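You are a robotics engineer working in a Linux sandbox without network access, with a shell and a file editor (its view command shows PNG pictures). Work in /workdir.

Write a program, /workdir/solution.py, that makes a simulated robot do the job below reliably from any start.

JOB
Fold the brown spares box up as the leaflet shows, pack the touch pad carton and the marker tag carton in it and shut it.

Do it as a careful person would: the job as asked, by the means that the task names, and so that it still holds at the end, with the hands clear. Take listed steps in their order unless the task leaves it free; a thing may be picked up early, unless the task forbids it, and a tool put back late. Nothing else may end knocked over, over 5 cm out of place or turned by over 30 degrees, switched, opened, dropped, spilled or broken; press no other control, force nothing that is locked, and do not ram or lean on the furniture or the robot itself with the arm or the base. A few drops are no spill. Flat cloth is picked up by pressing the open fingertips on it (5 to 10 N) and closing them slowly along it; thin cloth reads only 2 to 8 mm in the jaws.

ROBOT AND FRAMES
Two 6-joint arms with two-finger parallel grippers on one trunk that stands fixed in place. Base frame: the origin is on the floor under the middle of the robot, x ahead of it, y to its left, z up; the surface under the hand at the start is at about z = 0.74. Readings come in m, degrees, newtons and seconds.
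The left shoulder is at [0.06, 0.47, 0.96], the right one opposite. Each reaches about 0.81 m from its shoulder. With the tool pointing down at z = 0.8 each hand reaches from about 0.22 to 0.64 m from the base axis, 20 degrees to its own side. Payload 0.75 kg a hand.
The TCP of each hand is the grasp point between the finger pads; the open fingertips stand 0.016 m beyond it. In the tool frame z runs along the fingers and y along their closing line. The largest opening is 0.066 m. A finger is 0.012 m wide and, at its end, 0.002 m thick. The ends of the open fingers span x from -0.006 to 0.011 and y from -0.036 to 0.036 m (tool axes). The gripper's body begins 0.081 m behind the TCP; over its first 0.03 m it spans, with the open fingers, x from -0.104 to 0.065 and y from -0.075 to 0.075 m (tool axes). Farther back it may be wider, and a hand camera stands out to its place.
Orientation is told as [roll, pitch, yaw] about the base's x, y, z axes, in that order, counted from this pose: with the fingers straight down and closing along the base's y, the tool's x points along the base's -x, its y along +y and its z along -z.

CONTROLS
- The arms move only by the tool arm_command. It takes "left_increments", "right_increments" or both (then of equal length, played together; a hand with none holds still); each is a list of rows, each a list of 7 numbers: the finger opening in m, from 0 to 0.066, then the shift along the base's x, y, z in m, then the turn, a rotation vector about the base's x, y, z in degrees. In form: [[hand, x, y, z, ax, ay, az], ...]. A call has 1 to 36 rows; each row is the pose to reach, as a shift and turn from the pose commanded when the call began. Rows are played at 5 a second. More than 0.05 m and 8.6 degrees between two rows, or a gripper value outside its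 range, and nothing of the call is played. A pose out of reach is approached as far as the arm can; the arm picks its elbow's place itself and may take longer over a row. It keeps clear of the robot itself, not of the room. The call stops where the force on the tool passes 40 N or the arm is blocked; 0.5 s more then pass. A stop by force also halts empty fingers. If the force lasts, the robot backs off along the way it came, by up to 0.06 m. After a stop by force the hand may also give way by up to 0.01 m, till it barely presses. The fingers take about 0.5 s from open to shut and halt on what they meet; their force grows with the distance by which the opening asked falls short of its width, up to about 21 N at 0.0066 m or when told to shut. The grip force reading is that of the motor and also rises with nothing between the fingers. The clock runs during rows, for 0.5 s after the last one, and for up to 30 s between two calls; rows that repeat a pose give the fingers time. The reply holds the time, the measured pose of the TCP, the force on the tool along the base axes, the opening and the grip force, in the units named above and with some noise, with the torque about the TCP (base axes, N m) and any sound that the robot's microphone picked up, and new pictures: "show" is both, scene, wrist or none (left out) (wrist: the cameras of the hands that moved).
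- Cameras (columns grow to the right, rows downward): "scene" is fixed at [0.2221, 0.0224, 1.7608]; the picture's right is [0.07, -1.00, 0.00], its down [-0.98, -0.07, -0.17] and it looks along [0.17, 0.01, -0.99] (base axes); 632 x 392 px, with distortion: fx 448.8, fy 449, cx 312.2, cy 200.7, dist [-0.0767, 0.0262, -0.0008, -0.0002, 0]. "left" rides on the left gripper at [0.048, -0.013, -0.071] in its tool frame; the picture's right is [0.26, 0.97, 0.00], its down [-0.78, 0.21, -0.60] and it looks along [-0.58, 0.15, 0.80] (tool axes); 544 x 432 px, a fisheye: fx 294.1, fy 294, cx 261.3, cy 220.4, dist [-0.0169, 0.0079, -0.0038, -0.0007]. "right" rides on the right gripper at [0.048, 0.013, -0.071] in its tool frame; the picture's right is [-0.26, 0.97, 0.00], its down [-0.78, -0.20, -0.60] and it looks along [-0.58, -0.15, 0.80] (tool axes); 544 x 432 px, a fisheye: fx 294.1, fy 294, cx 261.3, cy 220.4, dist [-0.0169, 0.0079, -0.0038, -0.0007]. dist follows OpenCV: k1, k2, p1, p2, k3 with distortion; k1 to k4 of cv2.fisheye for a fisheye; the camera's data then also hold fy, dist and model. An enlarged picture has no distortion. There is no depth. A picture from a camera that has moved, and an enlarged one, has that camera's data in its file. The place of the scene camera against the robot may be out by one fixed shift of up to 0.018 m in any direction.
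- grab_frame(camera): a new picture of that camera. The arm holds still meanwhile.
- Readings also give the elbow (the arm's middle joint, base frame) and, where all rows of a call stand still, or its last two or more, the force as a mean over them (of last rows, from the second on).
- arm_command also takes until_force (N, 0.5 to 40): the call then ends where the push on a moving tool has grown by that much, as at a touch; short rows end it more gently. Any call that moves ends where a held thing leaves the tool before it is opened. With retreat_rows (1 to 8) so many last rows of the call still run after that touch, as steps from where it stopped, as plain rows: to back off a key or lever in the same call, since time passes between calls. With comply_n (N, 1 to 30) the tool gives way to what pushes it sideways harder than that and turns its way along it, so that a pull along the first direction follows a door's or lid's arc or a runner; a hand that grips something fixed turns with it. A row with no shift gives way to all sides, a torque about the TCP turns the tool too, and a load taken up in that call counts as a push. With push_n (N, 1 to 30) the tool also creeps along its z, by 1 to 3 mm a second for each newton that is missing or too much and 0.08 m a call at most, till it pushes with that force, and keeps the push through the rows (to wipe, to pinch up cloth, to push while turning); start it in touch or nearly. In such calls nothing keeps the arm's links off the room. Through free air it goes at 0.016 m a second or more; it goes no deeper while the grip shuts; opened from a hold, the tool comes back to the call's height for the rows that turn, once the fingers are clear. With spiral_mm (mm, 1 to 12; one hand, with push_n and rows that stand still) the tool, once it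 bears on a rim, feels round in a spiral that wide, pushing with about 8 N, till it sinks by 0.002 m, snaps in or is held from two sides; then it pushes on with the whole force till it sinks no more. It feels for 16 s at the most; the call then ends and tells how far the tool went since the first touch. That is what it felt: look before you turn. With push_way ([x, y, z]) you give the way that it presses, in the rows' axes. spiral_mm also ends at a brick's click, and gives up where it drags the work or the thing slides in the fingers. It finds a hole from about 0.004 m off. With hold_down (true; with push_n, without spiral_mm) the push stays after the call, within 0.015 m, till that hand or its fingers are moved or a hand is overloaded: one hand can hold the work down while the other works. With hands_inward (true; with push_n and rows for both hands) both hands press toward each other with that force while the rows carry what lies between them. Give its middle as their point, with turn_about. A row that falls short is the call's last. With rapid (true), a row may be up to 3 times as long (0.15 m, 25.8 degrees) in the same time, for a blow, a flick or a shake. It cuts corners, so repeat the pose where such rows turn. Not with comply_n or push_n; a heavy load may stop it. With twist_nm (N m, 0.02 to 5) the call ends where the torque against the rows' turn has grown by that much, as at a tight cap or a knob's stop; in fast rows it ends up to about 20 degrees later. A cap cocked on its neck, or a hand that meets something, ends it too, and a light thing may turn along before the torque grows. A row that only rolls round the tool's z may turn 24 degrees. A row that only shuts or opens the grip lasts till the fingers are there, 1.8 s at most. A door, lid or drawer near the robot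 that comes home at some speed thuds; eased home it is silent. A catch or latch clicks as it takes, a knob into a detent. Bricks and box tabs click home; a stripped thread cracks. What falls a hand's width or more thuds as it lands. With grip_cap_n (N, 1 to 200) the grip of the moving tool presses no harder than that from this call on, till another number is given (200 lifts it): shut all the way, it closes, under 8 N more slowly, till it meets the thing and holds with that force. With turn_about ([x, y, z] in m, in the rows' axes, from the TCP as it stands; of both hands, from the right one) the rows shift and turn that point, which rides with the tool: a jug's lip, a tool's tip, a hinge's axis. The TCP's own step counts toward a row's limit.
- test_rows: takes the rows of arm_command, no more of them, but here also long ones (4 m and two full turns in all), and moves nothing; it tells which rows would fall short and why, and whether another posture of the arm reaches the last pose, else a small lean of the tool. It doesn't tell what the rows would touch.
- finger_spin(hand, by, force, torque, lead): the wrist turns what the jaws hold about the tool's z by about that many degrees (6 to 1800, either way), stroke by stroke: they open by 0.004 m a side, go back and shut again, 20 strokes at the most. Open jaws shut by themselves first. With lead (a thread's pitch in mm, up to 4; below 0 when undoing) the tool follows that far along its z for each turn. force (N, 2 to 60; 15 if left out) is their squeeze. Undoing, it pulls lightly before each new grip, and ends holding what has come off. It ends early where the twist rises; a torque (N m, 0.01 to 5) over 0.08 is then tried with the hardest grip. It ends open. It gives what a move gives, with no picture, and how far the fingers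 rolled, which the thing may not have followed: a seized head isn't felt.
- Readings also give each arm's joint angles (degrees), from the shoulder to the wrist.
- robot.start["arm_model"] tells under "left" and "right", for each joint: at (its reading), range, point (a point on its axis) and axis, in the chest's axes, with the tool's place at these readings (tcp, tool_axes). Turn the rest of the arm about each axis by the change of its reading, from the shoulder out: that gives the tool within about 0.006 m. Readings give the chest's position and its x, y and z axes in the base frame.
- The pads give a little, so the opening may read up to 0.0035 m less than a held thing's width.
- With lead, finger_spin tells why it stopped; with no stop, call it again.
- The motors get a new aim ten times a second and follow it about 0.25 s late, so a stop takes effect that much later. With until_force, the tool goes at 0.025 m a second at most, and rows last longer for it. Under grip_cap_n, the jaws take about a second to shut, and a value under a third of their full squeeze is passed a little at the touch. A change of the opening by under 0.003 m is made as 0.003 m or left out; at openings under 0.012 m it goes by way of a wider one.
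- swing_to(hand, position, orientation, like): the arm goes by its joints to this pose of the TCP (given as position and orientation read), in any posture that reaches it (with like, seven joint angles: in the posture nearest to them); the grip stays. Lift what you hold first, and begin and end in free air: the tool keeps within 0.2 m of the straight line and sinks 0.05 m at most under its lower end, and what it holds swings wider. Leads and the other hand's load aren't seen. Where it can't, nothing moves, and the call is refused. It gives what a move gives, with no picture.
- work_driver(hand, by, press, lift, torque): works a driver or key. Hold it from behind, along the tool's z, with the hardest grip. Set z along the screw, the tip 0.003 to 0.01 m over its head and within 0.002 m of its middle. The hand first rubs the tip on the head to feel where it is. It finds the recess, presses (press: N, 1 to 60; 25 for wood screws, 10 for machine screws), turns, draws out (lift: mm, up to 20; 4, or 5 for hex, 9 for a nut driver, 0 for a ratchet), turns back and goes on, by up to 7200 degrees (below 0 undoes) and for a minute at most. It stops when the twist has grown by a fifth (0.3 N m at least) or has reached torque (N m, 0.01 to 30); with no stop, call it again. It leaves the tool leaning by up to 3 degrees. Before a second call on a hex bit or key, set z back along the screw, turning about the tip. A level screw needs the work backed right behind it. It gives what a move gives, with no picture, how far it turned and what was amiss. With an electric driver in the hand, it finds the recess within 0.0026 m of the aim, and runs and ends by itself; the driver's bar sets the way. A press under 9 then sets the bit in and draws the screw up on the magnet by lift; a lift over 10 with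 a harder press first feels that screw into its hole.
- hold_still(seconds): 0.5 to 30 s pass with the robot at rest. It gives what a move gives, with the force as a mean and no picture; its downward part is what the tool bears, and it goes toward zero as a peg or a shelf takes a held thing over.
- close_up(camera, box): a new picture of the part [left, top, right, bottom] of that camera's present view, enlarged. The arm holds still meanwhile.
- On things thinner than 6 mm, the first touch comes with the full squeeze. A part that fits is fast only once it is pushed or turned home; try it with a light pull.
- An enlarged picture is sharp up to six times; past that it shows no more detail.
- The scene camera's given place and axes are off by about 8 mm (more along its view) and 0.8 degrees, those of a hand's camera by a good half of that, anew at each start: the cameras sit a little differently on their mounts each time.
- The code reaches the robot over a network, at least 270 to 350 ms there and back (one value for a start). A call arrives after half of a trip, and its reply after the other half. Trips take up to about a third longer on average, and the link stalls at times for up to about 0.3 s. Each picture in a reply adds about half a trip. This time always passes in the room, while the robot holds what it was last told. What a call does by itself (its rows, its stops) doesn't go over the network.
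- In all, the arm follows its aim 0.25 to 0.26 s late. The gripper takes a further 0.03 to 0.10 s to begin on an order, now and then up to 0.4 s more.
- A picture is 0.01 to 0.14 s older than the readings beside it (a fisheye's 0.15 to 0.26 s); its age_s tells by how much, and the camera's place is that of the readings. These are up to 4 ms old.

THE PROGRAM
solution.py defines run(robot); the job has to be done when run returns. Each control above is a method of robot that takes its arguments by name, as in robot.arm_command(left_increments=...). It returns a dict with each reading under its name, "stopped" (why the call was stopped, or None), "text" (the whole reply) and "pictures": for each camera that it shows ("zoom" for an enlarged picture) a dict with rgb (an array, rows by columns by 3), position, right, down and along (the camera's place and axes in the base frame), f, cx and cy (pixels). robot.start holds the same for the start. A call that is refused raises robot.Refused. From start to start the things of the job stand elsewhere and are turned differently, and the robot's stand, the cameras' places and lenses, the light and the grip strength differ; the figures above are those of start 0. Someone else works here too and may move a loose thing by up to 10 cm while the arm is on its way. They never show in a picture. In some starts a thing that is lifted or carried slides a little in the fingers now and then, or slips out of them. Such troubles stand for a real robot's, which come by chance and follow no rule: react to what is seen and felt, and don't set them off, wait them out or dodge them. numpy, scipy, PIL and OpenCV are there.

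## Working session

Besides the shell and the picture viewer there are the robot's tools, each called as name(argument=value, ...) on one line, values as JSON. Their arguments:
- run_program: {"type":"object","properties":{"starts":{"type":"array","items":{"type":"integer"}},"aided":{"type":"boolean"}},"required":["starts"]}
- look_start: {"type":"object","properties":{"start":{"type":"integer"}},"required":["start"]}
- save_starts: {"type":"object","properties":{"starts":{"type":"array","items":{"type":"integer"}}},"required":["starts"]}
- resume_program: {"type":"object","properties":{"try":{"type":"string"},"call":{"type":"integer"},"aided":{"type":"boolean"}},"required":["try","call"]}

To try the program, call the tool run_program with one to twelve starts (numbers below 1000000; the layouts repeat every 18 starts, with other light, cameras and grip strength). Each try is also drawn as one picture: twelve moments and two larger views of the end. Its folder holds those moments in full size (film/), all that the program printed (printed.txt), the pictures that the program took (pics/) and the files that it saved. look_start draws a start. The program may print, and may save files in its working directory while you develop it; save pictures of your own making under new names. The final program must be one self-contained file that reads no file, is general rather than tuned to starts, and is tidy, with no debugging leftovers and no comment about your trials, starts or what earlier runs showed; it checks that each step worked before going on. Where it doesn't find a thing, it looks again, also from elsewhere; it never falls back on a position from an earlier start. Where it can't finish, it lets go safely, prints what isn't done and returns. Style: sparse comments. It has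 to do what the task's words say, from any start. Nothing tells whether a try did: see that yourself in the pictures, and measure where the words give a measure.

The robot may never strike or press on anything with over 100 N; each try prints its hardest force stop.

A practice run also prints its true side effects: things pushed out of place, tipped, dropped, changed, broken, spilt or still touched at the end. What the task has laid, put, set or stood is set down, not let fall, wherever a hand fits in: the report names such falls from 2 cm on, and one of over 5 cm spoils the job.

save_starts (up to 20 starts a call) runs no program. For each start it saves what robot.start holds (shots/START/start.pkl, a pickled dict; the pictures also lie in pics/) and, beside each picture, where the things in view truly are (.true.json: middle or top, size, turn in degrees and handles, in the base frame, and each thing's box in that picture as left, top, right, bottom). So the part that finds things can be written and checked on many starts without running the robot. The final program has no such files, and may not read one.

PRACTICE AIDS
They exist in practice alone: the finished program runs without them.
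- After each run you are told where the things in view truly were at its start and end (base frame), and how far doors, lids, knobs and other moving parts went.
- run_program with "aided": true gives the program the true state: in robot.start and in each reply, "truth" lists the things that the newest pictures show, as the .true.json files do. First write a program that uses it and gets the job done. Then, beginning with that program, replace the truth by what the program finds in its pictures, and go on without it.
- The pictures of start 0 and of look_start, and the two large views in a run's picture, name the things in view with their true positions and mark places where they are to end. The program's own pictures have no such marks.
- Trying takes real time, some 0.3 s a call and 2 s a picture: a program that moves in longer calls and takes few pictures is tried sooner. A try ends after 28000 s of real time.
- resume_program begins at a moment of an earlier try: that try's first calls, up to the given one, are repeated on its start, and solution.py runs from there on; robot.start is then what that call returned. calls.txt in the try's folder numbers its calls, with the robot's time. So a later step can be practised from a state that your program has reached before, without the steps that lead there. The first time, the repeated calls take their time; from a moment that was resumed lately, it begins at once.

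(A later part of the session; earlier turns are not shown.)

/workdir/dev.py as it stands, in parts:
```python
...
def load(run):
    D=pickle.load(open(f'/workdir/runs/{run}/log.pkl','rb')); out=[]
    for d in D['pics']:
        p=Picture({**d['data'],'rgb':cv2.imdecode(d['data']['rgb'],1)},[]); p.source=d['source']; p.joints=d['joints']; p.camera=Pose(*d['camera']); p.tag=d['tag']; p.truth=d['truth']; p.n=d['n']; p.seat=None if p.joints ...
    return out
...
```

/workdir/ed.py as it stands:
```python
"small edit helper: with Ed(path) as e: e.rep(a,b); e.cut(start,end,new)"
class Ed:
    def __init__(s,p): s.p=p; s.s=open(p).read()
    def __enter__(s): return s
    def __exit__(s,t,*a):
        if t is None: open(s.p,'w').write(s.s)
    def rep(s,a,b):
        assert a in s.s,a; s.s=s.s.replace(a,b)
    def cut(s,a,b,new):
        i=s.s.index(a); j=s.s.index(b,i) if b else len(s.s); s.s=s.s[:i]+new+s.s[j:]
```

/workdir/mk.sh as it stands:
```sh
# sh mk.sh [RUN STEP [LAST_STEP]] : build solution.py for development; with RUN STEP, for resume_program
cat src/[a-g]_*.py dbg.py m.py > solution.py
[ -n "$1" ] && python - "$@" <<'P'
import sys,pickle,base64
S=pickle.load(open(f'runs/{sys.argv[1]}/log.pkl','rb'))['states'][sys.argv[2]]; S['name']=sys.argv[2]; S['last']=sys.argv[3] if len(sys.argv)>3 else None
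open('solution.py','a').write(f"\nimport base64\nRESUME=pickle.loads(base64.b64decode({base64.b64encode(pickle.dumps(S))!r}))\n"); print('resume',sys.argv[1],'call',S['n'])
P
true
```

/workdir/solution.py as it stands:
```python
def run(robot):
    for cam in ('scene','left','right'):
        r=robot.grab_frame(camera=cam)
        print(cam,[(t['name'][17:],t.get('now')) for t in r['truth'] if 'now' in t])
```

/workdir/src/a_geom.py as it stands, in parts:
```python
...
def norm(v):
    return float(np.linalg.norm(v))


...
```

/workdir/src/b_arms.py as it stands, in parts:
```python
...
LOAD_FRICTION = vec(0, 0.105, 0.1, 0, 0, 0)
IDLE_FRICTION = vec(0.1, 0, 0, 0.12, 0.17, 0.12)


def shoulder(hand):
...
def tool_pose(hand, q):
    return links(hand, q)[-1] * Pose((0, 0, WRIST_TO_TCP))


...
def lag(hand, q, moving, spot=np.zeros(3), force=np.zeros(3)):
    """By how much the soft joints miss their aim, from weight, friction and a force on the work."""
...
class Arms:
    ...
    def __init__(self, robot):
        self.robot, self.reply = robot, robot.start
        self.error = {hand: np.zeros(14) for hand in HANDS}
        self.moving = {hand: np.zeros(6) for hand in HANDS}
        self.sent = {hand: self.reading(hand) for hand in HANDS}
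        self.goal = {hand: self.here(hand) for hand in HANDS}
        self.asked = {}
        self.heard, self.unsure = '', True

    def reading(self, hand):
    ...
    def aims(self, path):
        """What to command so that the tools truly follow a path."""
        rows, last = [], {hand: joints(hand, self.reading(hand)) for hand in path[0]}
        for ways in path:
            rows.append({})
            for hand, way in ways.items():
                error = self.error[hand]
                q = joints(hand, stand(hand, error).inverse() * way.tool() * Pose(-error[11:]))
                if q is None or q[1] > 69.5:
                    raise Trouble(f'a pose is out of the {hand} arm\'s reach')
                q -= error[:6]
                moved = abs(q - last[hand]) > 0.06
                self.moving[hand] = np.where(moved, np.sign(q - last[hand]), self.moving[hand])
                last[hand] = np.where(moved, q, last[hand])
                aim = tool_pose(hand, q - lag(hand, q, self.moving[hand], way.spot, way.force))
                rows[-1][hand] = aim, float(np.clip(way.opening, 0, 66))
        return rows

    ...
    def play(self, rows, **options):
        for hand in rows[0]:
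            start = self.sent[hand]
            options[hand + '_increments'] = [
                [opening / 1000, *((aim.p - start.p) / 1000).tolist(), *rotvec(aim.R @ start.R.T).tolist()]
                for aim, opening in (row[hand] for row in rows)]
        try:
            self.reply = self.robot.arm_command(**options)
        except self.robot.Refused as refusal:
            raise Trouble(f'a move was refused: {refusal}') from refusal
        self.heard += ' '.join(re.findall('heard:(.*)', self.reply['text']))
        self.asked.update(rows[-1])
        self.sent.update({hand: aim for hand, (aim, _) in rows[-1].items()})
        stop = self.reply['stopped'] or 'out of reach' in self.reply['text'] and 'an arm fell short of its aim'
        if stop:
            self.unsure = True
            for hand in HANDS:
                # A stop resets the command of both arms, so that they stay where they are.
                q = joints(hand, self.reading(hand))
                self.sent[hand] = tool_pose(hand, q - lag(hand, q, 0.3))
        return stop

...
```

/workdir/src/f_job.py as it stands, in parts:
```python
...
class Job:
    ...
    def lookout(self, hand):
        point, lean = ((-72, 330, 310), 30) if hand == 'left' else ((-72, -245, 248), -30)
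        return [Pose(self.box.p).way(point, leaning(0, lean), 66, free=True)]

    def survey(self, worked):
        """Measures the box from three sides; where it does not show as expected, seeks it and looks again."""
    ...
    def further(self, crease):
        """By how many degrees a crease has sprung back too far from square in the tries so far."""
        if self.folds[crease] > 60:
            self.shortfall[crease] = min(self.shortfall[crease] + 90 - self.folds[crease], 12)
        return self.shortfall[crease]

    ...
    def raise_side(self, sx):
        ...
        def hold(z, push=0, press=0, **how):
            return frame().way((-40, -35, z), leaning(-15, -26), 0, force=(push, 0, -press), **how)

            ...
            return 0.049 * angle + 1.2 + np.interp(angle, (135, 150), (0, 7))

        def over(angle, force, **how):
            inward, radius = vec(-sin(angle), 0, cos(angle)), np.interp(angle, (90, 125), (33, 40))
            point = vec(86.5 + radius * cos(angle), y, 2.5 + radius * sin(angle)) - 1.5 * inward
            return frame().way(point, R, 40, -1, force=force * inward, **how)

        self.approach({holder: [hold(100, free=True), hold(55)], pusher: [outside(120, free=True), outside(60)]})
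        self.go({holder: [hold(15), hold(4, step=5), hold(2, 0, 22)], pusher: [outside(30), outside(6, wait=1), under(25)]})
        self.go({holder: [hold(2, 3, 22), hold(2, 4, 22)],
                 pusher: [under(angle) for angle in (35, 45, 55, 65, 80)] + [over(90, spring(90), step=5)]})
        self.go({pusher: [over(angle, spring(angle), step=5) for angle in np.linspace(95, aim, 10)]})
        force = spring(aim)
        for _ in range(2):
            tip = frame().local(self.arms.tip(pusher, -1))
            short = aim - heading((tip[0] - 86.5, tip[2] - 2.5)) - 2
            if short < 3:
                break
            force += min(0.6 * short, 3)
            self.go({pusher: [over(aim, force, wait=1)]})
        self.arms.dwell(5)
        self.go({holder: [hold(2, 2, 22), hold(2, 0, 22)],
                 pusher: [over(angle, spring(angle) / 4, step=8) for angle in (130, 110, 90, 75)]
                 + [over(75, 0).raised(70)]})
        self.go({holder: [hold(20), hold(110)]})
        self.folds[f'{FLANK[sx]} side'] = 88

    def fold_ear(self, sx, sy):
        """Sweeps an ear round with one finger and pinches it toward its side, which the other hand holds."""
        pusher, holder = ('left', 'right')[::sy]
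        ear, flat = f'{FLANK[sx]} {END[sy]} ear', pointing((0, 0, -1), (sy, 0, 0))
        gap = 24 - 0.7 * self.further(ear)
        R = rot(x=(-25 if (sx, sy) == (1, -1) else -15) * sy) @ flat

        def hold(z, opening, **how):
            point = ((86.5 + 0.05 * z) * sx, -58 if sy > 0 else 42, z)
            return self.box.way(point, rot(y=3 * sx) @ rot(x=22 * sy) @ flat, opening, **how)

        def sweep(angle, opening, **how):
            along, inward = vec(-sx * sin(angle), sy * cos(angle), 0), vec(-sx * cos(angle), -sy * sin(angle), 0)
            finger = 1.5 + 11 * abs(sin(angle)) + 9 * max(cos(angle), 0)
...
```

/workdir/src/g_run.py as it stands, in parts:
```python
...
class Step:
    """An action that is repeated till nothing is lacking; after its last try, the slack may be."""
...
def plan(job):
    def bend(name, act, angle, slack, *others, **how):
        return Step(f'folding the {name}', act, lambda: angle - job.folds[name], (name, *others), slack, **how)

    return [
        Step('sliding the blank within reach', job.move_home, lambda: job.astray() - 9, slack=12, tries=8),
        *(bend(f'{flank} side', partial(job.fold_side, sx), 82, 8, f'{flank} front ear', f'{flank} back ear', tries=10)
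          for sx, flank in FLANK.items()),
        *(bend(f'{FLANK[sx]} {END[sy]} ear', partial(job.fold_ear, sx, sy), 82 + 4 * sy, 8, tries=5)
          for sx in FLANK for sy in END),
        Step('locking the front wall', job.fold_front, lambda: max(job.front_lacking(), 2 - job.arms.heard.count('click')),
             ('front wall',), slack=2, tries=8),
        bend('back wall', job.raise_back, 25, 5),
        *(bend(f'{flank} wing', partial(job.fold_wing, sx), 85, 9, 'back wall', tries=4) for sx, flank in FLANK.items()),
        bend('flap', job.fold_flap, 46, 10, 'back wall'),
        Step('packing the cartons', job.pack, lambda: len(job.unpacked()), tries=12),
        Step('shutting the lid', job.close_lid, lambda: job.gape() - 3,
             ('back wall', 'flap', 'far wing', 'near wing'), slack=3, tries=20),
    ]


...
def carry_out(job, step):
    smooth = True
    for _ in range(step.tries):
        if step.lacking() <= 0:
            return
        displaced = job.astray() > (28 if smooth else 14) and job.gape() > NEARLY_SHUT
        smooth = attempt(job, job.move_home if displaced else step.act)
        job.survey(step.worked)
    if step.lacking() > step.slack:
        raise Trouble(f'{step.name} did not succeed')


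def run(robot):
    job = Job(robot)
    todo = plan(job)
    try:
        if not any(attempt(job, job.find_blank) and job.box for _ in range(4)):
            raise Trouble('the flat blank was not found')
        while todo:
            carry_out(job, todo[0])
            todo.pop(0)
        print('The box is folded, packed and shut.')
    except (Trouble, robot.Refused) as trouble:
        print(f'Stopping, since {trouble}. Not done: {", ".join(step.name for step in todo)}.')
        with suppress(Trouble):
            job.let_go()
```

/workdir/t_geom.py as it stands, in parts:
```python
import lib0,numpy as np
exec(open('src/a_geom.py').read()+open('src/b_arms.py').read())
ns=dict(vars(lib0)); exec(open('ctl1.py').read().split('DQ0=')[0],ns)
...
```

```bash
cd /workdir; cat > /tmp/e.py <<'E'
from ed import Ed
with Ed('src/f_job.py') as e:
    e.rep("        gap = 24 - 0.7 * self.further(ear)\n","""        gap = (21 if sy > 0 else 24) - 0.7 * self.further(ear)
        held = 32 if self.folds[f'{FLANK[sx]} {END[-sy]} ear'] > 45 else 58
""")
    e.rep("""            point = ((86.5 + 0.05 * z) * sx, -58 if sy > 0 else 42, z)
""","""            point = ((86.5 + 0.05 * z) * sx, -held * sy, z)
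""")
    e.rep("hold(2, 0, 22)], pusher","hold(2, 0, 19)], pusher")
    e.rep("[hold(2, 3, 22), hold(2, 4, 22)]","[hold(2, 3, 19), hold(2, 4, 19)]")
    e.rep("[hold(2, 2, 22), hold(2, 0, 22)]","[hold(2, 2, 19), hold(2, 0, 19)]")
with Ed('src/b_arms.py') as e:
    e.rep("        self.heard, self.unsure = '', True\n","        self.heard, self.unsure, self.hardest = '', True, HARDEST\n")
    e.rep("IDLE_FRICTION = vec(0.1, 0, 0, 0.12, 0.17, 0.12)\n","IDLE_FRICTION = vec(0.1, 0, 0, 0.12, 0.17, 0.12)\nHARDEST = 26  # newtons with which a hand bears on the work; less after a stop by force\n")
    e.rep("""                aim = tool_pose(hand, q - lag(hand, q, self.moving[hand], way.spot, way.force))
""","""                force = way.force * self.hardest / max(norm(way.force), self.hardest)
                aim = tool_pose(hand, q - lag(hand, q, self.moving[hand], way.spot, force))
""")
    e.rep("""            self.unsure = True
            for hand in HANDS:
""","""            self.unsure = True
            if 'force' in stop:
                self.hardest = np.clip(self.hardest - 2, 15, 19)
            for hand in HANDS:
""")
with Ed('src/g_run.py') as e:
    e.rep("""        *(bend(f'{FLANK[sx]} {END[sy]} ear', partial(job.fold_ear, sx, sy), 82 + 4 * sy, 8, tries=5)
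          for sx in FLANK for sy in END),
""","""        *(ear(sx, sy) for sx in FLANK for sy in END),
""")
    e.rep("""
    return [
        Step('sliding""","""
    def ear(sx, sy):
        return bend(f'{FLANK[sx]} {END[sy]} ear', partial(job.fold_ear, sx, sy), 83 + 5 * sy, 8, tries=5)

    return [
        Step('sliding""")
    e.rep("""             ('front wall',), slack=2, tries=8),
""","""             ('front wall', 'far back ear', 'near back ear'), slack=2, tries=8),
        # An ear that has been nudged outward would block the back wall.
        *(ear(sx, 1) for sx in FLANK),
""")
    e.rep("    smooth = True\n","    smooth, job.arms.hardest = True, HARDEST\n")
    e.rep("""Not done: {", ".join(step.name for step in todo)}.')""","""Not done: {", ".join(dict.fromkeys(step.name for step in todo))}.')""")
E
PYTHONPATH=. python /tmp/e.py; awk 'length>124{print FILENAME": "FNR": "$0}' src/*.py; cat > /tmp/h.py <<'E'
DONE={}
def HOOK(box,folds,w):
    if 'front wall' in w and not DONE.get(st): DONE[st]=1; return box,{**folds,'far back ear':84,'near back ear':84},1
E
sh mk.sh; HOOK=/tmp/h.py timeout 550 python dry.py 0 5 2>&1 | tail -30
```

```text
0   fold_ear:1158 l:cam-r:d405:7
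0   fold_ear:1161 l:cam-r:d405:8
0   fold_ear:1158 l:d405-r:cam:7
0   fold_ear:1161 l:d405-r:cam:7
5   roll_front:1205 r:rail-touch :7
5   roll_front:1206 r:rail-touch :7
0 The box is folded, packed and shut. tries 1221111111111121 
5 The box is folded, packed and shut. tries 1221111111111121 
```

```bash
cd /workdir; sed -i 's/held = 32 if/held = 36 if/' src/f_job.py; sh mk.sh; HOOK=/tmp/h.py timeout 550 python dry.py 0 2>&1 | tail; python - <<'E'
import pickle
S=pickle.load(open('runs/070_start103/log.pkl','rb'))['states']
print([(k,v['step'][8:],v['n']) for k,v in S.items()])
E
```

```text
0 The box is folded, packed and shut. tries 1221111111111121 
[('0', '', 0), ('1', 'the blank within reach', 13), ('2', 'the blank within reach', 18), ('3', 'the far side', 22), ('4', 'the far side', 33), ('5', 'the near side', 44), ('6', 'the near side', 55), ('7', 'the far back ear', 66), ('8', 'the far front ear', 74), ('9', 'the near back ear', 82), ('10', 'the near front ear', 90), ('11', 'the front wall', 98), ('12', 'the front wall', 102), ('13', 'the back wall', 115), ('14', 'the far wing', 128), ('15', 'the near wing', 136), ('16', 'the flap', 144), ('17', 'the cartons', 151), ('18', 'the cartons', 161), ('19', ' the lid', 171)]
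```

```bash
cd /workdir; sh mk.sh 070_start103 13 "back wall"; cat >> solution.py <<'E'
RESUME['step']='folding the far back ear'; RESUME['job'][1].update({'far back ear':84,'near back ear':84})
E
```

```text
resume 070_start103 call 115
```

resume_program(try="070_start103", call=115, aided=true)

```text
start 103: the program ran to its end; ended at 586 s after 29 calls; force stops 0; side effects: none; picture: runs/072_start103/film.png
truly, at the start (base frame, m): brown spares box middle [0.488, 0.042, 0.741], turned 3.0 degrees; touch pad carton middle [0.387, -0.303, 0.749], turned -89.0 degrees; brown spares box inside top [0.488, 0.044, 0.743], turned 3.0 degrees; marker tag carton middle [0.598, -0.253, 0.749], turned 56.0 degrees; brown spares box left side middle [0.377, 0.037, 0.741], turned to 0.0 degrees (shut 90.0, open 0.0); brown spares box left back ear middle [0.372, 0.152, 0.741], turned to 0.0 degrees (shut 90.0, open 0.0); brown spares box left front ear middle [0.383, -0.08, 0.741], turned to -0.0 degrees (shut 90.0, open 0.0); brown spares box back wall middle [0.482, 0.158, 0.741], turned to -0.0 degrees (shut 90.0, open 0.0); brown spares box inner wall middle [0.496, -0.128, 0.741], turned to 0.0 degrees (shut 90.0, open 0.0); brown spares box wall top middle [0.494, -0.101, 0.741], turned to -0.0 degrees (shut 90.0, open 0.0); brown spares box left lid wing middle [0.376, 0.267, 0.741], turned to 0.0 degrees (shut 90.0, open 0.0); brown spares box front wall middle [0.493, -0.074, 0.741], turned to -0.0 degrees (shut 90.0, open 0.0); brown spares box lid middle [0.477, 0.268, 0.741], turned to 0.0 degrees (shut 90.0, open 0.0); tennis ball middle [0.471, -0.422, 0.777], turned -122.0 degrees; brown spares box right side middle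 [0.598, 0.047, 0.741], turned to 0.0 degrees (shut 90.0, open 0.0); brown spares box right back ear middle [0.593, 0.162, 0.741], turned to 0.0 degrees (shut 90.0, open 0.0)
truly, at the end (base frame, m): brown spares box middle [0.392, 0.032, 0.741], turned -1.0 degrees; touch pad carton middle [0.387, -0.303, 0.749], turned -89.0 degrees; brown spares box inside top [0.392, 0.034, 0.743], turned -1.0 degrees; marker tag carton middle [0.598, -0.253, 0.749], turned 56.0 degrees; brown spares box lid flap middle [0.397, 0.305, 0.899], turned to 1.2 degrees (shut 90.0, open 0.0); brown spares box left lid wing middle [0.295, 0.23, 0.831], turned to 0.2 degrees (shut 90.0, open 0.0); brown spares box wall top middle [0.39, -0.056, 0.79], turned to 83.1 degrees (shut 90.0, open 0.0); brown spares box lid middle [0.396, 0.226, 0.829], turned to 2.5 degrees (shut 90.0, open 0.0); brown spares box front wall middle [0.39, -0.06, 0.766], turned to 89.4 degrees (shut 90.0, open 0.0); brown spares box inner wall middle [0.39, -0.053, 0.767], turned to 96.0 degrees (shut 90.0, open 0.0); brown spares box right lid wing middle [0.496, 0.226, 0.831], turned to 0.2 degrees (shut 90.0, open 0.0); tennis ball middle [0.471, -0.422, 0.777], turned -122.0 degrees; brown spares box left side middle [0.305, 0.034, 0.766], turned to 89.8 degrees (shut 90.0, open 0.0); small black dish middle [0.471, -0.422, 0.75], turned -122.0 degrees; brown spares box right side middle [0.479, 0.03, 0.766], turned to 89.0 degrees (shut 90.0, open 0.0); brown spares box back wall middle [0.394, 0.142, 0.757], turned to 38.9 degrees (shut 90.0, open 0.0)
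truly, parts that move: brown spares box left side turns from 90 (shut) to 0 (open) degrees: 0 at the start, 0 to 155 on the way, 89.8 at the end; brown spares box left back ear turns from 90 (shut) to 0 (open) degrees: 0 at the start, -59.4 to 163 on the way, 97 at the end; brown spares box left front ear turns from 90 (shut) to 0 (open) degrees: -0 at the start, -59.5 to 152.4 on the way, 89.6 at the end; brown spares box back wall turns from 90 (shut) to 0 (open) degrees: -0 at the start, -2.3 to 90.7 on the way, 38.9 at the end; brown spares box inner wall turns from 90 (shut) to 0 (open) degrees: 0 at the start, 0 to 109.6 on the way, 96 at the end; brown spares box wall top turns from 90 (shut) to 0 (open) degrees: -0 at the start, -0 to 98.3 on the way, 83.1 at the end; brown spares box left lid wing turns from 90 (shut) to 0 (open) degrees: 0 at the start, 0 to 0.2 on the way, 0.2 at the end; brown spares box front wall turns from 90 (shut) to 0 (open) degrees: -0 at the start, -0 to 90.5 on the way, 89.4 at the end
The box is folded, packed and shut.
tries
10100001
== raise_back #144 [399.2  36.5  -0.6] bw=41
```

```bash
cd /workdir; cut -c1-210 runs/072_start103/trace.txt
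```

```text
-- state 0
-- state 1
#116 t470 fold_ear+1+1 [394.1  36.9   1.4] L[119.7  98.6  73.5] o0.0 F[ 3 -1  4] R[ 92.3 -36.9  69.5] o35.8 F[3 2 5] Ns=90 Fs=89 NF=90 FF=90 NB=90 FB=89 fw=89 wt=83 iw=96
#117 t474 fold_ear+1+1 [396.8  36.6   1.9] L[118.9  99.7  28.5] o0.0 F[2 0 3] R[ 84.8 -38.4   9.1] o2.0 F[ 5  3 16] tilt1 
#118 t482 fold_ear+1+1 [395.9  36.3   2.7] L[81.2 56.6 26.5] o15.1 F[-11  10   2] tilt1 FB=162
#119 t487 fold_ear+1+1 [396.   36.4   2.8] tilt1 
#120 t492 fold_ear+1+1 [402.3  42.5  -1.9] L[ 82.3 106.8  96.5] o65.8 F[ 0  1 -6] tilt1 FB=96
#121 t495 fold_ear+1+1 [401.9  42.5  -1.8] R[ 84.4 -36.1  89.1] o30.2 F[ 1  2 -6] 
#122 t499 fold_ear+1+1. [401.9  42.5  -1.8] L[-88.3 322.4 310.2] o65.8 F[8 0 2] R[ -70.8 -253.7  248.7] o66.1 F[9 6 1] 
== fold_ear+1+1 #123 [402.4  42.   -1.7] FB=97
-- state 2
#124 t507 fold_ear-1+1 [401.9  42.5  -1.8] L[-117.3   98.5   73.3] o0.0 F[ 2 -1  5] R[-89.8 -35.1  71. ] o36.1 F[1 2 4] 
#125 t512 fold_ear-1+1 [402.4  43.4  -1.8] L[-119.2   97.4   28.1] o0.0 F[ 0 -1  4] R[-86.7 -36.9   8.5] o2.0 F[-2 -4 16] tilt2 
#126 t520 fold_ear-1+1 [404.4  41.6  -3.1] L[-81.9  54.1  28. ] o16.8 F[ 9 -8 -6] tilt2 NB=162
#127 t525 fold_ear-1+1 [404.3  41.9  -3. ] tilt2 
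#128 t529 fold_ear-1+1 [404.4  41.8  -2.9] L[-100.4  106.3   95.3] o65.8 F[ 0  0 -7] tilt2 NB=97
#129 t532 fold_ear-1+1 [405.2  41.8  -2.9] R[-92.8 -38.8  88.7] o30.0 F[ 1  1 -7] 
#130 t537 fold_ear-1+1. [405.2  41.8  -2.9] L[-90.5 327.3 308.3] o65.8 F[ 1  0 -6] R[ -63.4 -247.1  248.5] o66.1 F[9 6 0] 
== fold_ear-1+1 #131 [405.8  41.4  -2.7] NB=99
-- state 3
#132 t543 raise_back [405.2  41.8  -2.9] L[-25.5 399.9 119.8] o0.0 F[1 1 4] R[  1.5 -86.7  75.8] o44.0 F[1 3 4] 
#133 t548 raise_back [405.3  44.7  -2.8] R[  1.  -90.2  13.6] o8.4 F[-5 -6  5] 
#134 t549 raise_back [396.7  38.5  -0.8] R[  1.1 -90.3  13.3] o8.4 F[ 8  9 -5] 
#135 t551 raise_back [395.2  19.9  -0.3] R[  1.2 -78.3  13.7] o8.4 F[ 9  8 -6] tilt23 bw=-2
#136 t554 raise_back [395.6  26.5  -0.7] L[-25.7 326.7  53.4] o0.0 F[2 1 3] tilt23 bw=36
#137 t557 raise_back [398.   35.5  -1. ] R[  1.9 -90.4  13.8] o8.4 F[ -9 -11  19] tilt1 bw=11 lid=9
#138 t562 raise_back [398.3  35.4  -0.9] L[ -7.3 147.3 158.3] o0.0 F[-7  5  3] tilt1 bw=60 lid=14
#139 t568 raise_back [398.4  36.   -0.9] L[-7.5 91.7 41.6] o0.0 F[-6  6  6] bw=90 lid=3
#140 t573 raise_back [398.6  35.9  -0.8] tilt1 
#141 t579 raise_back [398.7  36.5  -0.9] L[-36.  388.7 267.9] o0.0 F[ 0 -1 -6] bw=39
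#142 t582 raise_back [398.7  36.4  -0.9] R[ -3.3 -89.9  99.5] o40.3 F[ 1  0 -6] 
#143 t585 raise_back. [398.6  36.6  -0.9] L[-81.1 327.6 308.8] o65.5 F[ 0  1 -5] R[ -71.3 -246.9  247.3] o66.1 F[9 5 2] 
== raise_back #144 [399.2  36.5  -0.6] bw=41
```

```bash
cd /workdir; sh mk.sh
```

```text
(no output)
```

run_program(starts=[101,105,110,111,112,114,115,116,117,131], aided=true)

```text
start 101: the program ran to its end; ended at 784 s after 186 calls; force stops 0; side effects: none; picture: runs/073_start101/film.png
truly, at the start (base frame, m): brown spares box middle [0.439, 0.011, 0.741], turned -11.0 degrees; touch pad carton middle [0.407, -0.317, 0.749], turned 138.0 degrees; brown spares box inside top [0.439, 0.012, 0.743], turned -11.0 degrees; marker tag carton middle [0.516, -0.28, 0.749], turned 10.0 degrees; brown spares box left side middle [0.33, 0.031, 0.741], turned to 0.0 degrees (shut 90.0, open 0.0); tennis ball middle [0.555, -0.433, 0.777], turned -86.0 degrees; brown spares box left front ear middle [0.308, -0.084, 0.741], turned to -0.0 degrees (shut 90.0, open 0.0); brown spares box left back ear middle [0.351, 0.144, 0.741], turned to 0.0 degrees (shut 90.0, open 0.0); small black dish middle [0.555, -0.433, 0.75], turned -86.0 degrees; brown spares box front wall middle [0.417, -0.103, 0.741], turned to -0.0 degrees (shut 90.0, open 0.0); brown spares box inner wall middle [0.407, -0.156, 0.741], turned to 0.0 degrees (shut 90.0, open 0.0); brown spares box wall top middle [0.412, -0.13, 0.741], turned to -0.0 degrees (shut 90.0, open 0.0); brown spares box back wall middle [0.46, 0.125, 0.741], turned to -0.0 degrees (shut 90.0, open 0.0); brown spares box left lid wing middle [0.382, 0.255, 0.741], turned to 0.0 degrees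 (shut 90.0, open 0.0); brown spares box right side middle [0.547, -0.01, 0.741], turned to 0.0 degrees (shut 90.0, open 0.0); brown spares box right front ear middle [0.525, -0.125, 0.741], turned to -0.0 degrees (shut 90.0, open 0.0)
truly, at the end (base frame, m): brown spares box middle [0.396, 0.035, 0.741], turned 1.0 degrees; brown spares box inside top [0.396, 0.036, 0.743], turned 1.0 degrees; brown spares box wall top middle [0.398, -0.054, 0.79], turned to 82.4 degrees (shut 90.0, open 0.0); brown spares box front wall middle [0.398, -0.057, 0.766], turned to 89.4 degrees (shut 90.0, open 0.0); brown spares box lid flap middle [0.397, -0.046, 0.77], turned to 87.1 degrees (shut 90.0, open 0.0); brown spares box inner wall middle [0.398, -0.05, 0.767], turned to 96.7 degrees (shut 90.0, open 0.0); brown spares box lid middle [0.396, 0.042, 0.79], turned to 92.5 degrees (shut 90.0, open 0.0); brown spares box left lid wing middle [0.314, 0.037, 0.771], turned to 90.8 degrees (shut 90.0, open 0.0); brown spares box left side middle [0.309, 0.033, 0.766], turned to 89.2 degrees (shut 90.0, open 0.0); brown spares box right lid wing middle [0.477, 0.04, 0.771], turned to 90.8 degrees (shut 90.0, open 0.0); brown spares box right side middle [0.483, 0.036, 0.766], turned to 89.2 degrees (shut 90.0, open 0.0); tennis ball middle [0.555, -0.433, 0.777], turned -86.0 degrees; brown spares box back wall middle [0.394, 0.127, 0.766], turned to 87.4 degrees (shut 90.0, open 0.0); small black dish middle [0.555, -0.433, 0.75], turned -86.0 degrees
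truly, parts that move: brown spares box left side turns from 90 (shut) to 0 (open) degrees: 0 at the start, 0 to 147.6 on the way, 89.2 at the end; brown spares box left front ear turns from 90 (shut) to 0 (open) degrees: -0 at the start, -31.7 to 153 on the way, 89.6 at the end; brown spares box left back ear turns from 90 (shut) to 0 (open) degrees: 0 at the start, -31.6 to 158.6 on the way, 89.5 at the end; brown spares box front wall turns from 90 (shut) to 0 (open) degrees: -0 at the start, -0 to 90.2 on the way, 89.4 at the end; brown spares box inner wall turns from 90 (shut) to 0 (open) degrees: 0 at the start, 0 to 110.7 on the way, 96.7 at the end; brown spares box wall top turns from 90 (shut) to 0 (open) degrees: -0 at the start, -0 to 97.5 on the way, 82.4 at the end; brown spares box back wall turns from 90 (shut) to 0 (open) degrees: -0 at the start, -2.3 to 90.6 on the way, 87.4 at the end; brown spares box left lid wing turns from 90 (shut) to 0 (open) degrees: 0 at the start, 0 to 152.8 on the way, 90.8 at the end
  #110 ['heard: click, click']
The box is folded, packed and shut.
tries
3221111100111121
== close_lid #186 [401.2  28.8   0.5] bw=88 lid=93 Nw=93 Fw=78 fl=102 ERR fl+15 Fw-13

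start 105: the program ran to its end; ended at 812 s after 193 calls; force stops 0; side effects: none; picture: runs/073_start105/film.png
truly, at the start (base frame, m): brown spares box middle [0.498, 0.008, 0.741], turned -6.0 degrees; touch pad carton middle [0.356, -0.273, 0.749], turned -3.0 degrees; brown spares box inside top [0.498, 0.009, 0.743], turned -6.0 degrees; marker tag carton middle [0.608, -0.26, 0.749], turned -107.0 degrees; brown spares box left side middle [0.388, 0.019, 0.741], turned to 0.0 degrees (shut 90.0, open 0.0); tennis ball middle [0.44, -0.425, 0.777], turned -92.0 degrees; brown spares box left back ear middle [0.401, 0.134, 0.741], turned to 0.0 degrees (shut 90.0, open 0.0); brown spares box left front ear middle [0.376, -0.097, 0.741], turned to -0.0 degrees (shut 90.0, open 0.0); small black dish middle [0.44, -0.425, 0.75], turned -92.0 degrees; brown spares box back wall middle [0.51, 0.123, 0.741], turned to -0.0 degrees (shut 90.0, open 0.0); brown spares box front wall middle [0.486, -0.107, 0.741], turned to -0.0 degrees (shut 90.0, open 0.0); brown spares box inner wall middle [0.48, -0.161, 0.741], turned to 0.0 degrees (shut 90.0, open 0.0); brown spares box wall top middle [0.483, -0.135, 0.741], turned to -0.0 degrees (shut 90.0, open 0.0); brown spares box left lid wing middle [0.422, 0.247, 0.741], turned to 0.0 degrees (shut 90.0, open 0.0); brown spares box lid middle [0.522, 0.233, 0.741], turned to 0.0 degrees (shut 90.0, open 0.0); brown spares box right side middle [0.608, -0.004, 0.741], turned to 0.0 degrees (shut 90.0, open 0.0)
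truly, at the end (base frame, m): brown spares box middle [0.395, 0.041, 0.741], turned 1.0 degrees; brown spares box wall top middle [0.397, -0.047, 0.79], turned to 82.9 degrees (shut 90.0, open 0.0); brown spares box front wall middle [0.397, -0.05, 0.766], turned to 89.4 degrees (shut 90.0, open 0.0); brown spares box lid flap middle [0.397, -0.039, 0.771], turned to 87.1 degrees (shut 90.0, open 0.0); brown spares box inner wall middle [0.397, -0.043, 0.767], turned to 96.2 degrees (shut 90.0, open 0.0); tennis ball middle [0.44, -0.425, 0.777], turned -92.0 degrees; brown spares box lid middle [0.395, 0.049, 0.79], turned to 92.4 degrees (shut 90.0, open 0.0); brown spares box left lid wing middle [0.313, 0.043, 0.771], turned to 90.4 degrees (shut 90.0, open 0.0); brown spares box left side middle [0.308, 0.039, 0.766], turned to 89.7 degrees (shut 90.0, open 0.0); small black dish middle [0.44, -0.425, 0.75], turned -92.0 degrees; brown spares box right lid wing middle [0.477, 0.047, 0.771], turned to 89.8 degrees (shut 90.0, open 0.0); brown spares box right side middle [0.482, 0.043, 0.766], turned to 89.1 degrees (shut 90.0, open 0.0); brown spares box back wall middle [0.393, 0.134, 0.766], turned to 87.3 degrees (shut 90.0, open 0.0)
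truly, parts that move: brown spares box left side turns from 90 (shut) to 0 (open) degrees: 0 at the start, 0 to 150.1 on the way, 89.7 at the end; brown spares box left back ear turns from 90 (shut) to 0 (open) degrees: 0 at the start, -41.4 to 159.1 on the way, 89.4 at the end; brown spares box left front ear turns from 90 (shut) to 0 (open) degrees: -0 at the start, -41.4 to 151.8 on the way, 89.6 at the end; brown spares box back wall turns from 90 (shut) to 0 (open) degrees: -0 at the start, -2.3 to 90.6 on the way, 87.3 at the end; brown spares box front wall turns from 90 (shut) to 0 (open) degrees: -0 at the start, -0 to 90.6 on the way, 89.4 at the end; brown spares box inner wall turns from 90 (shut) to 0 (open) degrees: 0 at the start, 0 to 110.9 on the way, 96.2 at the end; brown spares box wall top turns from 90 (shut) to 0 (open) degrees: -0 at the start, -0 to 97.8 on the way, 82.9 at the end; brown spares box left lid wing turns from 90 (shut) to 0 (open) degrees: 0 at the start, 0 to 152.1 on the way, 90.4 at the end
  #43 TEXT left hand out of reach, approached as far as the arm can: row 9 (row 9: the arm would meet the robot's body; short by 0.013 m and 2.0 degrees)
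Looking again, since an arm fell short of its aim.
  (in fold_side-1, state 4, #41-44)
  #113 STOP stopped in row 6 (right hand): the held thing left the tool; the commanded pose is now the
  #116 ['heard: click, click']
The box is folded, packed and shut.
tries
1241111100111121
== fold_side+1 #30 [385.7  44.2   2.5] Fs=20 FF=2 FB=3 ERR Fs-7
== close_lid #193 [397.3  39.8   1.2] bw=88 lid=97 Nw=93 Fw=75 fl=102 ERR fl+15 Fw-15

start 110: the program ran to its end; ended at 763 s after 181 calls; force stops 0; side effects: none; picture: runs/073_start110/film.png
truly, at the start (base frame, m): brown spares box middle [0.493, -0.015, 0.741], turned 12.0 degrees; touch pad carton middle [0.372, -0.286, 0.749], turned -77.0 degrees; brown spares box inside top [0.492, -0.014, 0.743], turned 12.0 degrees; marker tag carton middle [0.53, -0.281, 0.749], turned -49.0 degrees; tennis ball middle [0.404, -0.461, 0.777], turned -119.0 degrees; small black dish middle [0.404, -0.461, 0.75], turned -119.0 degrees; brown spares box left back ear middle [0.361, 0.074, 0.741], turned to 0.0 degrees (shut 90.0, open 0.0); brown spares box left side middle [0.384, -0.038, 0.741], turned to 0.0 degrees (shut 90.0, open 0.0); brown spares box back wall middle [0.469, 0.098, 0.741], turned to -0.0 degrees (shut 90.0, open 0.0); brown spares box left lid wing middle [0.346, 0.188, 0.741], turned to 0.0 degrees (shut 90.0, open 0.0); brown spares box lid middle [0.446, 0.206, 0.741], turned to 0.0 degrees (shut 90.0, open 0.0); brown spares box inner wall middle [0.528, -0.182, 0.741], turned to 0.0 degrees (shut 90.0, open 0.0); brown spares box left front ear middle [0.409, -0.153, 0.741], turned to -0.0 degrees (shut 90.0, open 0.0); brown spares box wall top middle [0.523, -0.155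, 0.741], turned to -0.0 degrees (shut 90.0, open 0.0); brown spares box right back ear middle [0.577, 0.12, 0.741], turned to 0.0 degrees (shut 90.0, open 0.0); brown spares box front wall middle [0.517, -0.129, 0.741], turned to -0.0 degrees (shut 90.0, open 0.0)
truly, at the end (base frame, m): brown spares box middle [0.398, 0.037, 0.741], turned 1.0 degrees; brown spares box wall top middle [0.4, -0.052, 0.79], turned to 82.6 degrees (shut 90.0, open 0.0); brown spares box front wall middle [0.4, -0.055, 0.766], turned to 89.4 degrees (shut 90.0, open 0.0); brown spares box lid flap middle [0.4, -0.043, 0.77], turned to 87.1 degrees (shut 90.0, open 0.0); brown spares box inner wall middle [0.4, -0.048, 0.767], turned to 96.5 degrees (shut 90.0, open 0.0); brown spares box lid middle [0.398, 0.044, 0.79], turned to 92.5 degrees (shut 90.0, open 0.0); tennis ball middle [0.404, -0.461, 0.777], turned -119.0 degrees; brown spares box left lid wing middle [0.317, 0.039, 0.771], turned to 91.0 degrees (shut 90.0, open 0.0); brown spares box left side middle [0.312, 0.035, 0.766], turned to 89.8 degrees (shut 90.0, open 0.0); small black dish middle [0.404, -0.461, 0.75], turned -119.0 degrees; brown spares box right lid wing middle [0.48, 0.043, 0.771], turned to 90.6 degrees (shut 90.0, open 0.0); brown spares box right side middle [0.485, 0.039, 0.766], turned to 89.2 degrees (shut 90.0, open 0.0); brown spares box back wall middle [0.396, 0.13, 0.766], turned to 87.3 degrees (shut 90.0, open 0.0)
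truly, parts that move: brown spares box left back ear turns from 90 (shut) to 0 (open) degrees: 0 at the start, -30.7 to 158.3 on the way, 89.4 at the end; brown spares box left side turns from 90 (shut) to 0 (open) degrees: 0 at the start, 0 to 147.4 on the way, 89.8 at the end; brown spares box back wall turns from 90 (shut) to 0 (open) degrees: -0 at the start, -2.3 to 90.6 on the way, 87.3 at the end; brown spares box left lid wing turns from 90 (shut) to 0 (open) degrees: 0 at the start, 0 to 153.2 on the way, 91 at the end; brown spares box lid turns from 90 (shut) to 0 (open) degrees: 0 at the start, -3.5 to 92.5 on the way, 92.5 at the end; brown spares box inner wall turns from 90 (shut) to 0 (open) degrees: 0 at the start, 0 to 112.7 on the way, 96.5 at the end; brown spares box left front ear turns from 90 (shut) to 0 (open) degrees: -0 at the start, -30.8 to 151.6 on the way, 89.6 at the end; brown spares box wall top turns from 90 (shut) to 0 (open) degrees: -0 at the start, -0 to 98.3 on the way, 82.6 at the end
  #107 ['heard: click, click']
The box is folded, packed and shut.
tries
2221111100111121
== fold_side+1 #34 [394.8  28.8  -1.6] Fs=20 FF=2 FB=2 ERR Fs-8
== close_lid #181 [399.6  37.9   1.2] bw=88 lid=94 Nw=93 Fw=72 fl=99 ERR fl+12 Fw-19

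start 111: the program ran to its end; ended at 774 s after 181 calls; force stops 0; side effects: none; picture: runs/073_start111/film.png
truly, at the start (base frame, m): brown spares box middle [0.466, 0.038, 0.741], turned 15.0 degrees; touch pad carton middle [0.341, -0.302, 0.749], turned -11.0 degrees; brown spares box inside top [0.466, 0.04, 0.743], turned 15.0 degrees; marker tag carton middle [0.533, -0.267, 0.749], turned -124.0 degrees; brown spares box left side middle [0.359, 0.009, 0.741], turned to 0.0 degrees (shut 90.0, open 0.0); brown spares box left back ear middle [0.329, 0.12, 0.741], turned to 0.0 degrees (shut 90.0, open 0.0); brown spares box back wall middle [0.435, 0.15, 0.741], turned to -0.0 degrees (shut 90.0, open 0.0); tennis ball middle [0.479, -0.414, 0.777], turned -64.0 degrees; brown spares box left front ear middle [0.391, -0.105, 0.741], turned to -0.0 degrees (shut 90.0, open 0.0); small black dish middle [0.479, -0.414, 0.75], turned -64.0 degrees; brown spares box front wall middle [0.497, -0.074, 0.741], turned to -0.0 degrees (shut 90.0, open 0.0); brown spares box left lid wing middle [0.308, 0.232, 0.741], turned to 0.0 degrees (shut 90.0, open 0.0); brown spares box wall top middle [0.504, -0.1, 0.741], turned to -0.0 degrees (shut 90.0, open 0.0); brown spares box lid middle [0.406, 0.256, 0.741], turned to 0.0 degrees (shut 90.0, open 0.0); brown spares box right side middle [0.573, 0.067, 0.741], turned to 0.0 degrees (shut 90.0, open 0.0); brown spares box right back ear middle [0.542, 0.178, 0.741], turned to 0.0 degrees (shut 90.0, open 0.0)
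truly, at the end (base frame, m): brown spares box middle [0.41, 0.037, 0.741], turned 1.0 degrees; brown spares box wall top middle [0.412, -0.051, 0.79], turned to 81.6 degrees (shut 90.0, open 0.0); brown spares box front wall middle [0.412, -0.055, 0.766], turned to 89.5 degrees (shut 90.0, open 0.0); brown spares box lid flap middle [0.412, -0.043, 0.77], turned to 87.0 degrees (shut 90.0, open 0.0); brown spares box inner wall middle [0.412, -0.048, 0.767], turned to 97.6 degrees (shut 90.0, open 0.0); tennis ball middle [0.479, -0.414, 0.777], turned -64.0 degrees; brown spares box lid middle [0.41, 0.044, 0.79], turned to 92.5 degrees (shut 90.0, open 0.0); brown spares box left lid wing middle [0.328, 0.039, 0.771], turned to 90.6 degrees (shut 90.0, open 0.0); brown spares box left side middle [0.324, 0.035, 0.766], turned to 89.9 degrees (shut 90.0, open 0.0); small black dish middle [0.479, -0.414, 0.75], turned -64.0 degrees; brown spares box right lid wing middle [0.492, 0.043, 0.771], turned to 90.9 degrees (shut 90.0, open 0.0); brown spares box right side middle [0.497, 0.039, 0.766], turned to 89.2 degrees (shut 90.0, open 0.0); brown spares box back wall middle [0.408, 0.13, 0.766], turned to 87.3 degrees (shut 90.0, open 0.0)
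truly, parts that move: brown spares box left side turns from 90 (shut) to 0 (open) degrees: 0 at the start, 0 to 154.3 on the way, 89.9 at the end; brown spares box left back ear turns from 90 (shut) to 0 (open) degrees: 0 at the start, -56.8 to 157.7 on the way, 89.4 at the end; brown spares box back wall turns from 90 (shut) to 0 (open) degrees: -0 at the start, -2.3 to 90.6 on the way, 87.3 at the end; brown spares box left front ear turns from 90 (shut) to 0 (open) degrees: -0 at the start, -56.9 to 153.4 on the way, 89.6 at the end; brown spares box front wall turns from 90 (shut) to 0 (open) degrees: -0 at the start, -0 to 90.6 on the way, 89.5 at the end; brown spares box left lid wing turns from 90 (shut) to 0 (open) degrees: 0 at the start, 0 to 152.3 on the way, 90.6 at the end; brown spares box wall top turns from 90 (shut) to 0 (open) degrees: -0 at the start, -0 to 98.3 on the way, 81.6 at the end; brown spares box lid turns from 90 (shut) to 0 (open) degrees: 0 at the start, -5.6 to 92.5 on the way, 92.5 at the end
  #106 ['heard: click, click']
The box is folded, packed and shut.
tries
2221111100111121
== fold_side+1 #33 [393.2  39.6   0.7] Fs=19 FB=2 ERR Fs-7
== close_lid #181 [404.7  43.5   1.7] bw=88 lid=89 Nw=96 Fw=75 fl=96 ERR Nw+5 Fw-16 fl+9

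start 112: the program ran to its end; ended at 763 s after 180 calls; force stops 0; side effects: none; picture: runs/073_start112/film.png
truly, at the start (base frame, m): brown spares box middle [0.466, -0.054, 0.741], turned 3.0 degrees; touch pad carton middle [0.294, -0.288, 0.749], turned -1.0 degrees; brown spares box inside top [0.466, -0.052, 0.743], turned 3.0 degrees; marker tag carton middle [0.435, -0.336, 0.749], turned -111.0 degrees; brown spares box left back ear middle [0.351, 0.056, 0.741], turned to 0.0 degrees (shut 90.0, open 0.0); brown spares box left side middle [0.356, -0.059, 0.741], turned to 0.0 degrees (shut 90.0, open 0.0); tennis ball middle [0.367, -0.452, 0.777], turned -96.0 degrees; brown spares box left front ear middle [0.361, -0.176, 0.741], turned to -0.0 degrees (shut 90.0, open 0.0); brown spares box inner wall middle [0.474, -0.224, 0.741], turned to 0.0 degrees (shut 90.0, open 0.0); brown spares box left lid wing middle [0.355, 0.171, 0.741], turned to 0.0 degrees (shut 90.0, open 0.0); brown spares box back wall middle [0.461, 0.062, 0.741], turned to -0.0 degrees (shut 90.0, open 0.0); small black dish middle [0.367, -0.452, 0.75], turned -96.0 degrees; brown spares box wall top middle [0.473, -0.197, 0.741], turned to -0.0 degrees (shut 90.0, open 0.0); brown spares box front wall middle [0.471, -0.169, 0.741], turned to -0.0 degrees (shut 90.0, open 0.0); brown spares box lid middle [0.456, 0.172, 0.741], turned to 0.0 degrees (shut 90.0, open 0.0); brown spares box right back ear middle [0.571, 0.066, 0.741], turned to 0.0 degrees (shut 90.0, open 0.0)
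truly, at the end (base frame, m): brown spares box middle [0.406, 0.035, 0.741], turned -1.0 degrees; brown spares box inside top [0.406, 0.036, 0.743], turned -1.0 degrees; brown spares box wall top middle [0.404, -0.054, 0.79], turned to 81.2 degrees (shut 90.0, open 0.0); brown spares box front wall middle [0.404, -0.057, 0.766], turned to 89.5 degrees (shut 90.0, open 0.0); brown spares box lid flap middle [0.404, -0.046, 0.771], turned to 87.3 degrees (shut 90.0, open 0.0); brown spares box inner wall middle [0.404, -0.05, 0.767], turned to 97.9 degrees (shut 90.0, open 0.0); tennis ball middle [0.367, -0.452, 0.777], turned -96.0 degrees; brown spares box lid middle [0.406, 0.042, 0.79], turned to 92.3 degrees (shut 90.0, open 0.0); brown spares box left lid wing middle [0.324, 0.04, 0.771], turned to 90.4 degrees (shut 90.0, open 0.0); brown spares box left side middle [0.32, 0.037, 0.766], turned to 89.6 degrees (shut 90.0, open 0.0); small black dish middle [0.367, -0.452, 0.75], turned -96.0 degrees; brown spares box right lid wing middle [0.488, 0.037, 0.771], turned to 91.2 degrees (shut 90.0, open 0.0); brown spares box right side middle [0.493, 0.033, 0.766], turned to 89.1 degrees (shut 90.0, open 0.0); brown spares box back wall middle [0.408, 0.127, 0.766], turned to 87.4 degrees (shut 90.0, open 0.0)
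truly, parts that move: brown spares box left back ear turns from 90 (shut) to 0 (open) degrees: 0 at the start, -61.1 to 159.8 on the way, 89.4 at the end; brown spares box left side turns from 90 (shut) to 0 (open) degrees: 0 at the start, 0 to 155.5 on the way, 89.6 at the end; brown spares box left front ear turns from 90 (shut) to 0 (open) degrees: -0 at the start, -61.2 to 152.9 on the way, 89.6 at the end; brown spares box inner wall turns from 90 (shut) to 0 (open) degrees: 0 at the start, 0 to 110.8 on the way, 97.9 at the end; brown spares box left lid wing turns from 90 (shut) to 0 (open) degrees: 0 at the start, 0 to 151.8 on the way, 90.4 at the end; brown spares box back wall turns from 90 (shut) to 0 (open) degrees: -0 at the start, -2.3 to 90.8 on the way, 87.4 at the end; brown spares box wall top turns from 90 (shut) to 0 (open) degrees: -0 at the start, -0 to 97.7 on the way, 81.2 at the end; brown spares box front wall turns from 90 (shut) to 0 (open) degrees: -0 at the start, -0 to 90.5 on the way, 89.5 at the end
  #106 ['heard: click, click']
The box is folded, packed and shut.
tries
2221111100111121
== close_lid #180 [405.   34.1  -0.9] bw=88 lid=93 Nw=90 Fw=88 fl=95 ERR fl+8

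start 114: the program ran to its end; ended at 778 s after 182 calls; force stops 0; side effects: none; picture: runs/073_start114/film.png
truly, at the start (base frame, m): brown spares box middle [0.402, 0.001, 0.741], turned -6.0 degrees; touch pad carton middle [0.426, -0.279, 0.749], turned 4.0 degrees; brown spares box inside top [0.402, 0.002, 0.743], turned -6.0 degrees; marker tag carton middle [0.544, -0.3, 0.749], turned 107.0 degrees; tennis ball middle [0.47, -0.424, 0.777], turned -85.0 degrees; small black dish middle [0.47, -0.424, 0.75], turned -85.0 degrees; brown spares box left side middle [0.292, 0.012, 0.741], turned to 0.0 degrees (shut 90.0, open 0.0); brown spares box left back ear middle [0.304, 0.127, 0.741], turned to 0.0 degrees (shut 90.0, open 0.0); brown spares box inner wall middle [0.384, -0.168, 0.741], turned to 0.0 degrees (shut 90.0, open 0.0); brown spares box left front ear middle [0.28, -0.105, 0.741], turned to -0.0 degrees (shut 90.0, open 0.0); brown spares box wall top middle [0.387, -0.142, 0.741], turned to -0.0 degrees (shut 90.0, open 0.0); brown spares box back wall middle [0.414, 0.116, 0.741], turned to -0.0 degrees (shut 90.0, open 0.0); brown spares box front wall middle [0.39, -0.114, 0.741], turned to -0.0 degrees (shut 90.0, open 0.0); brown spares box left lid wing middle [0.325, 0.239, 0.741], turned to 0.0 degrees (shut 90.0, open 0.0); brown spares box right front ear middle [0.5, -0.127, 0.741], turned to -0.0 degrees (shut 90.0, open 0.0); brown spares box right side middle [0.512, -0.011, 0.741], turned to 0.0 degrees (shut 90.0, open 0.0)
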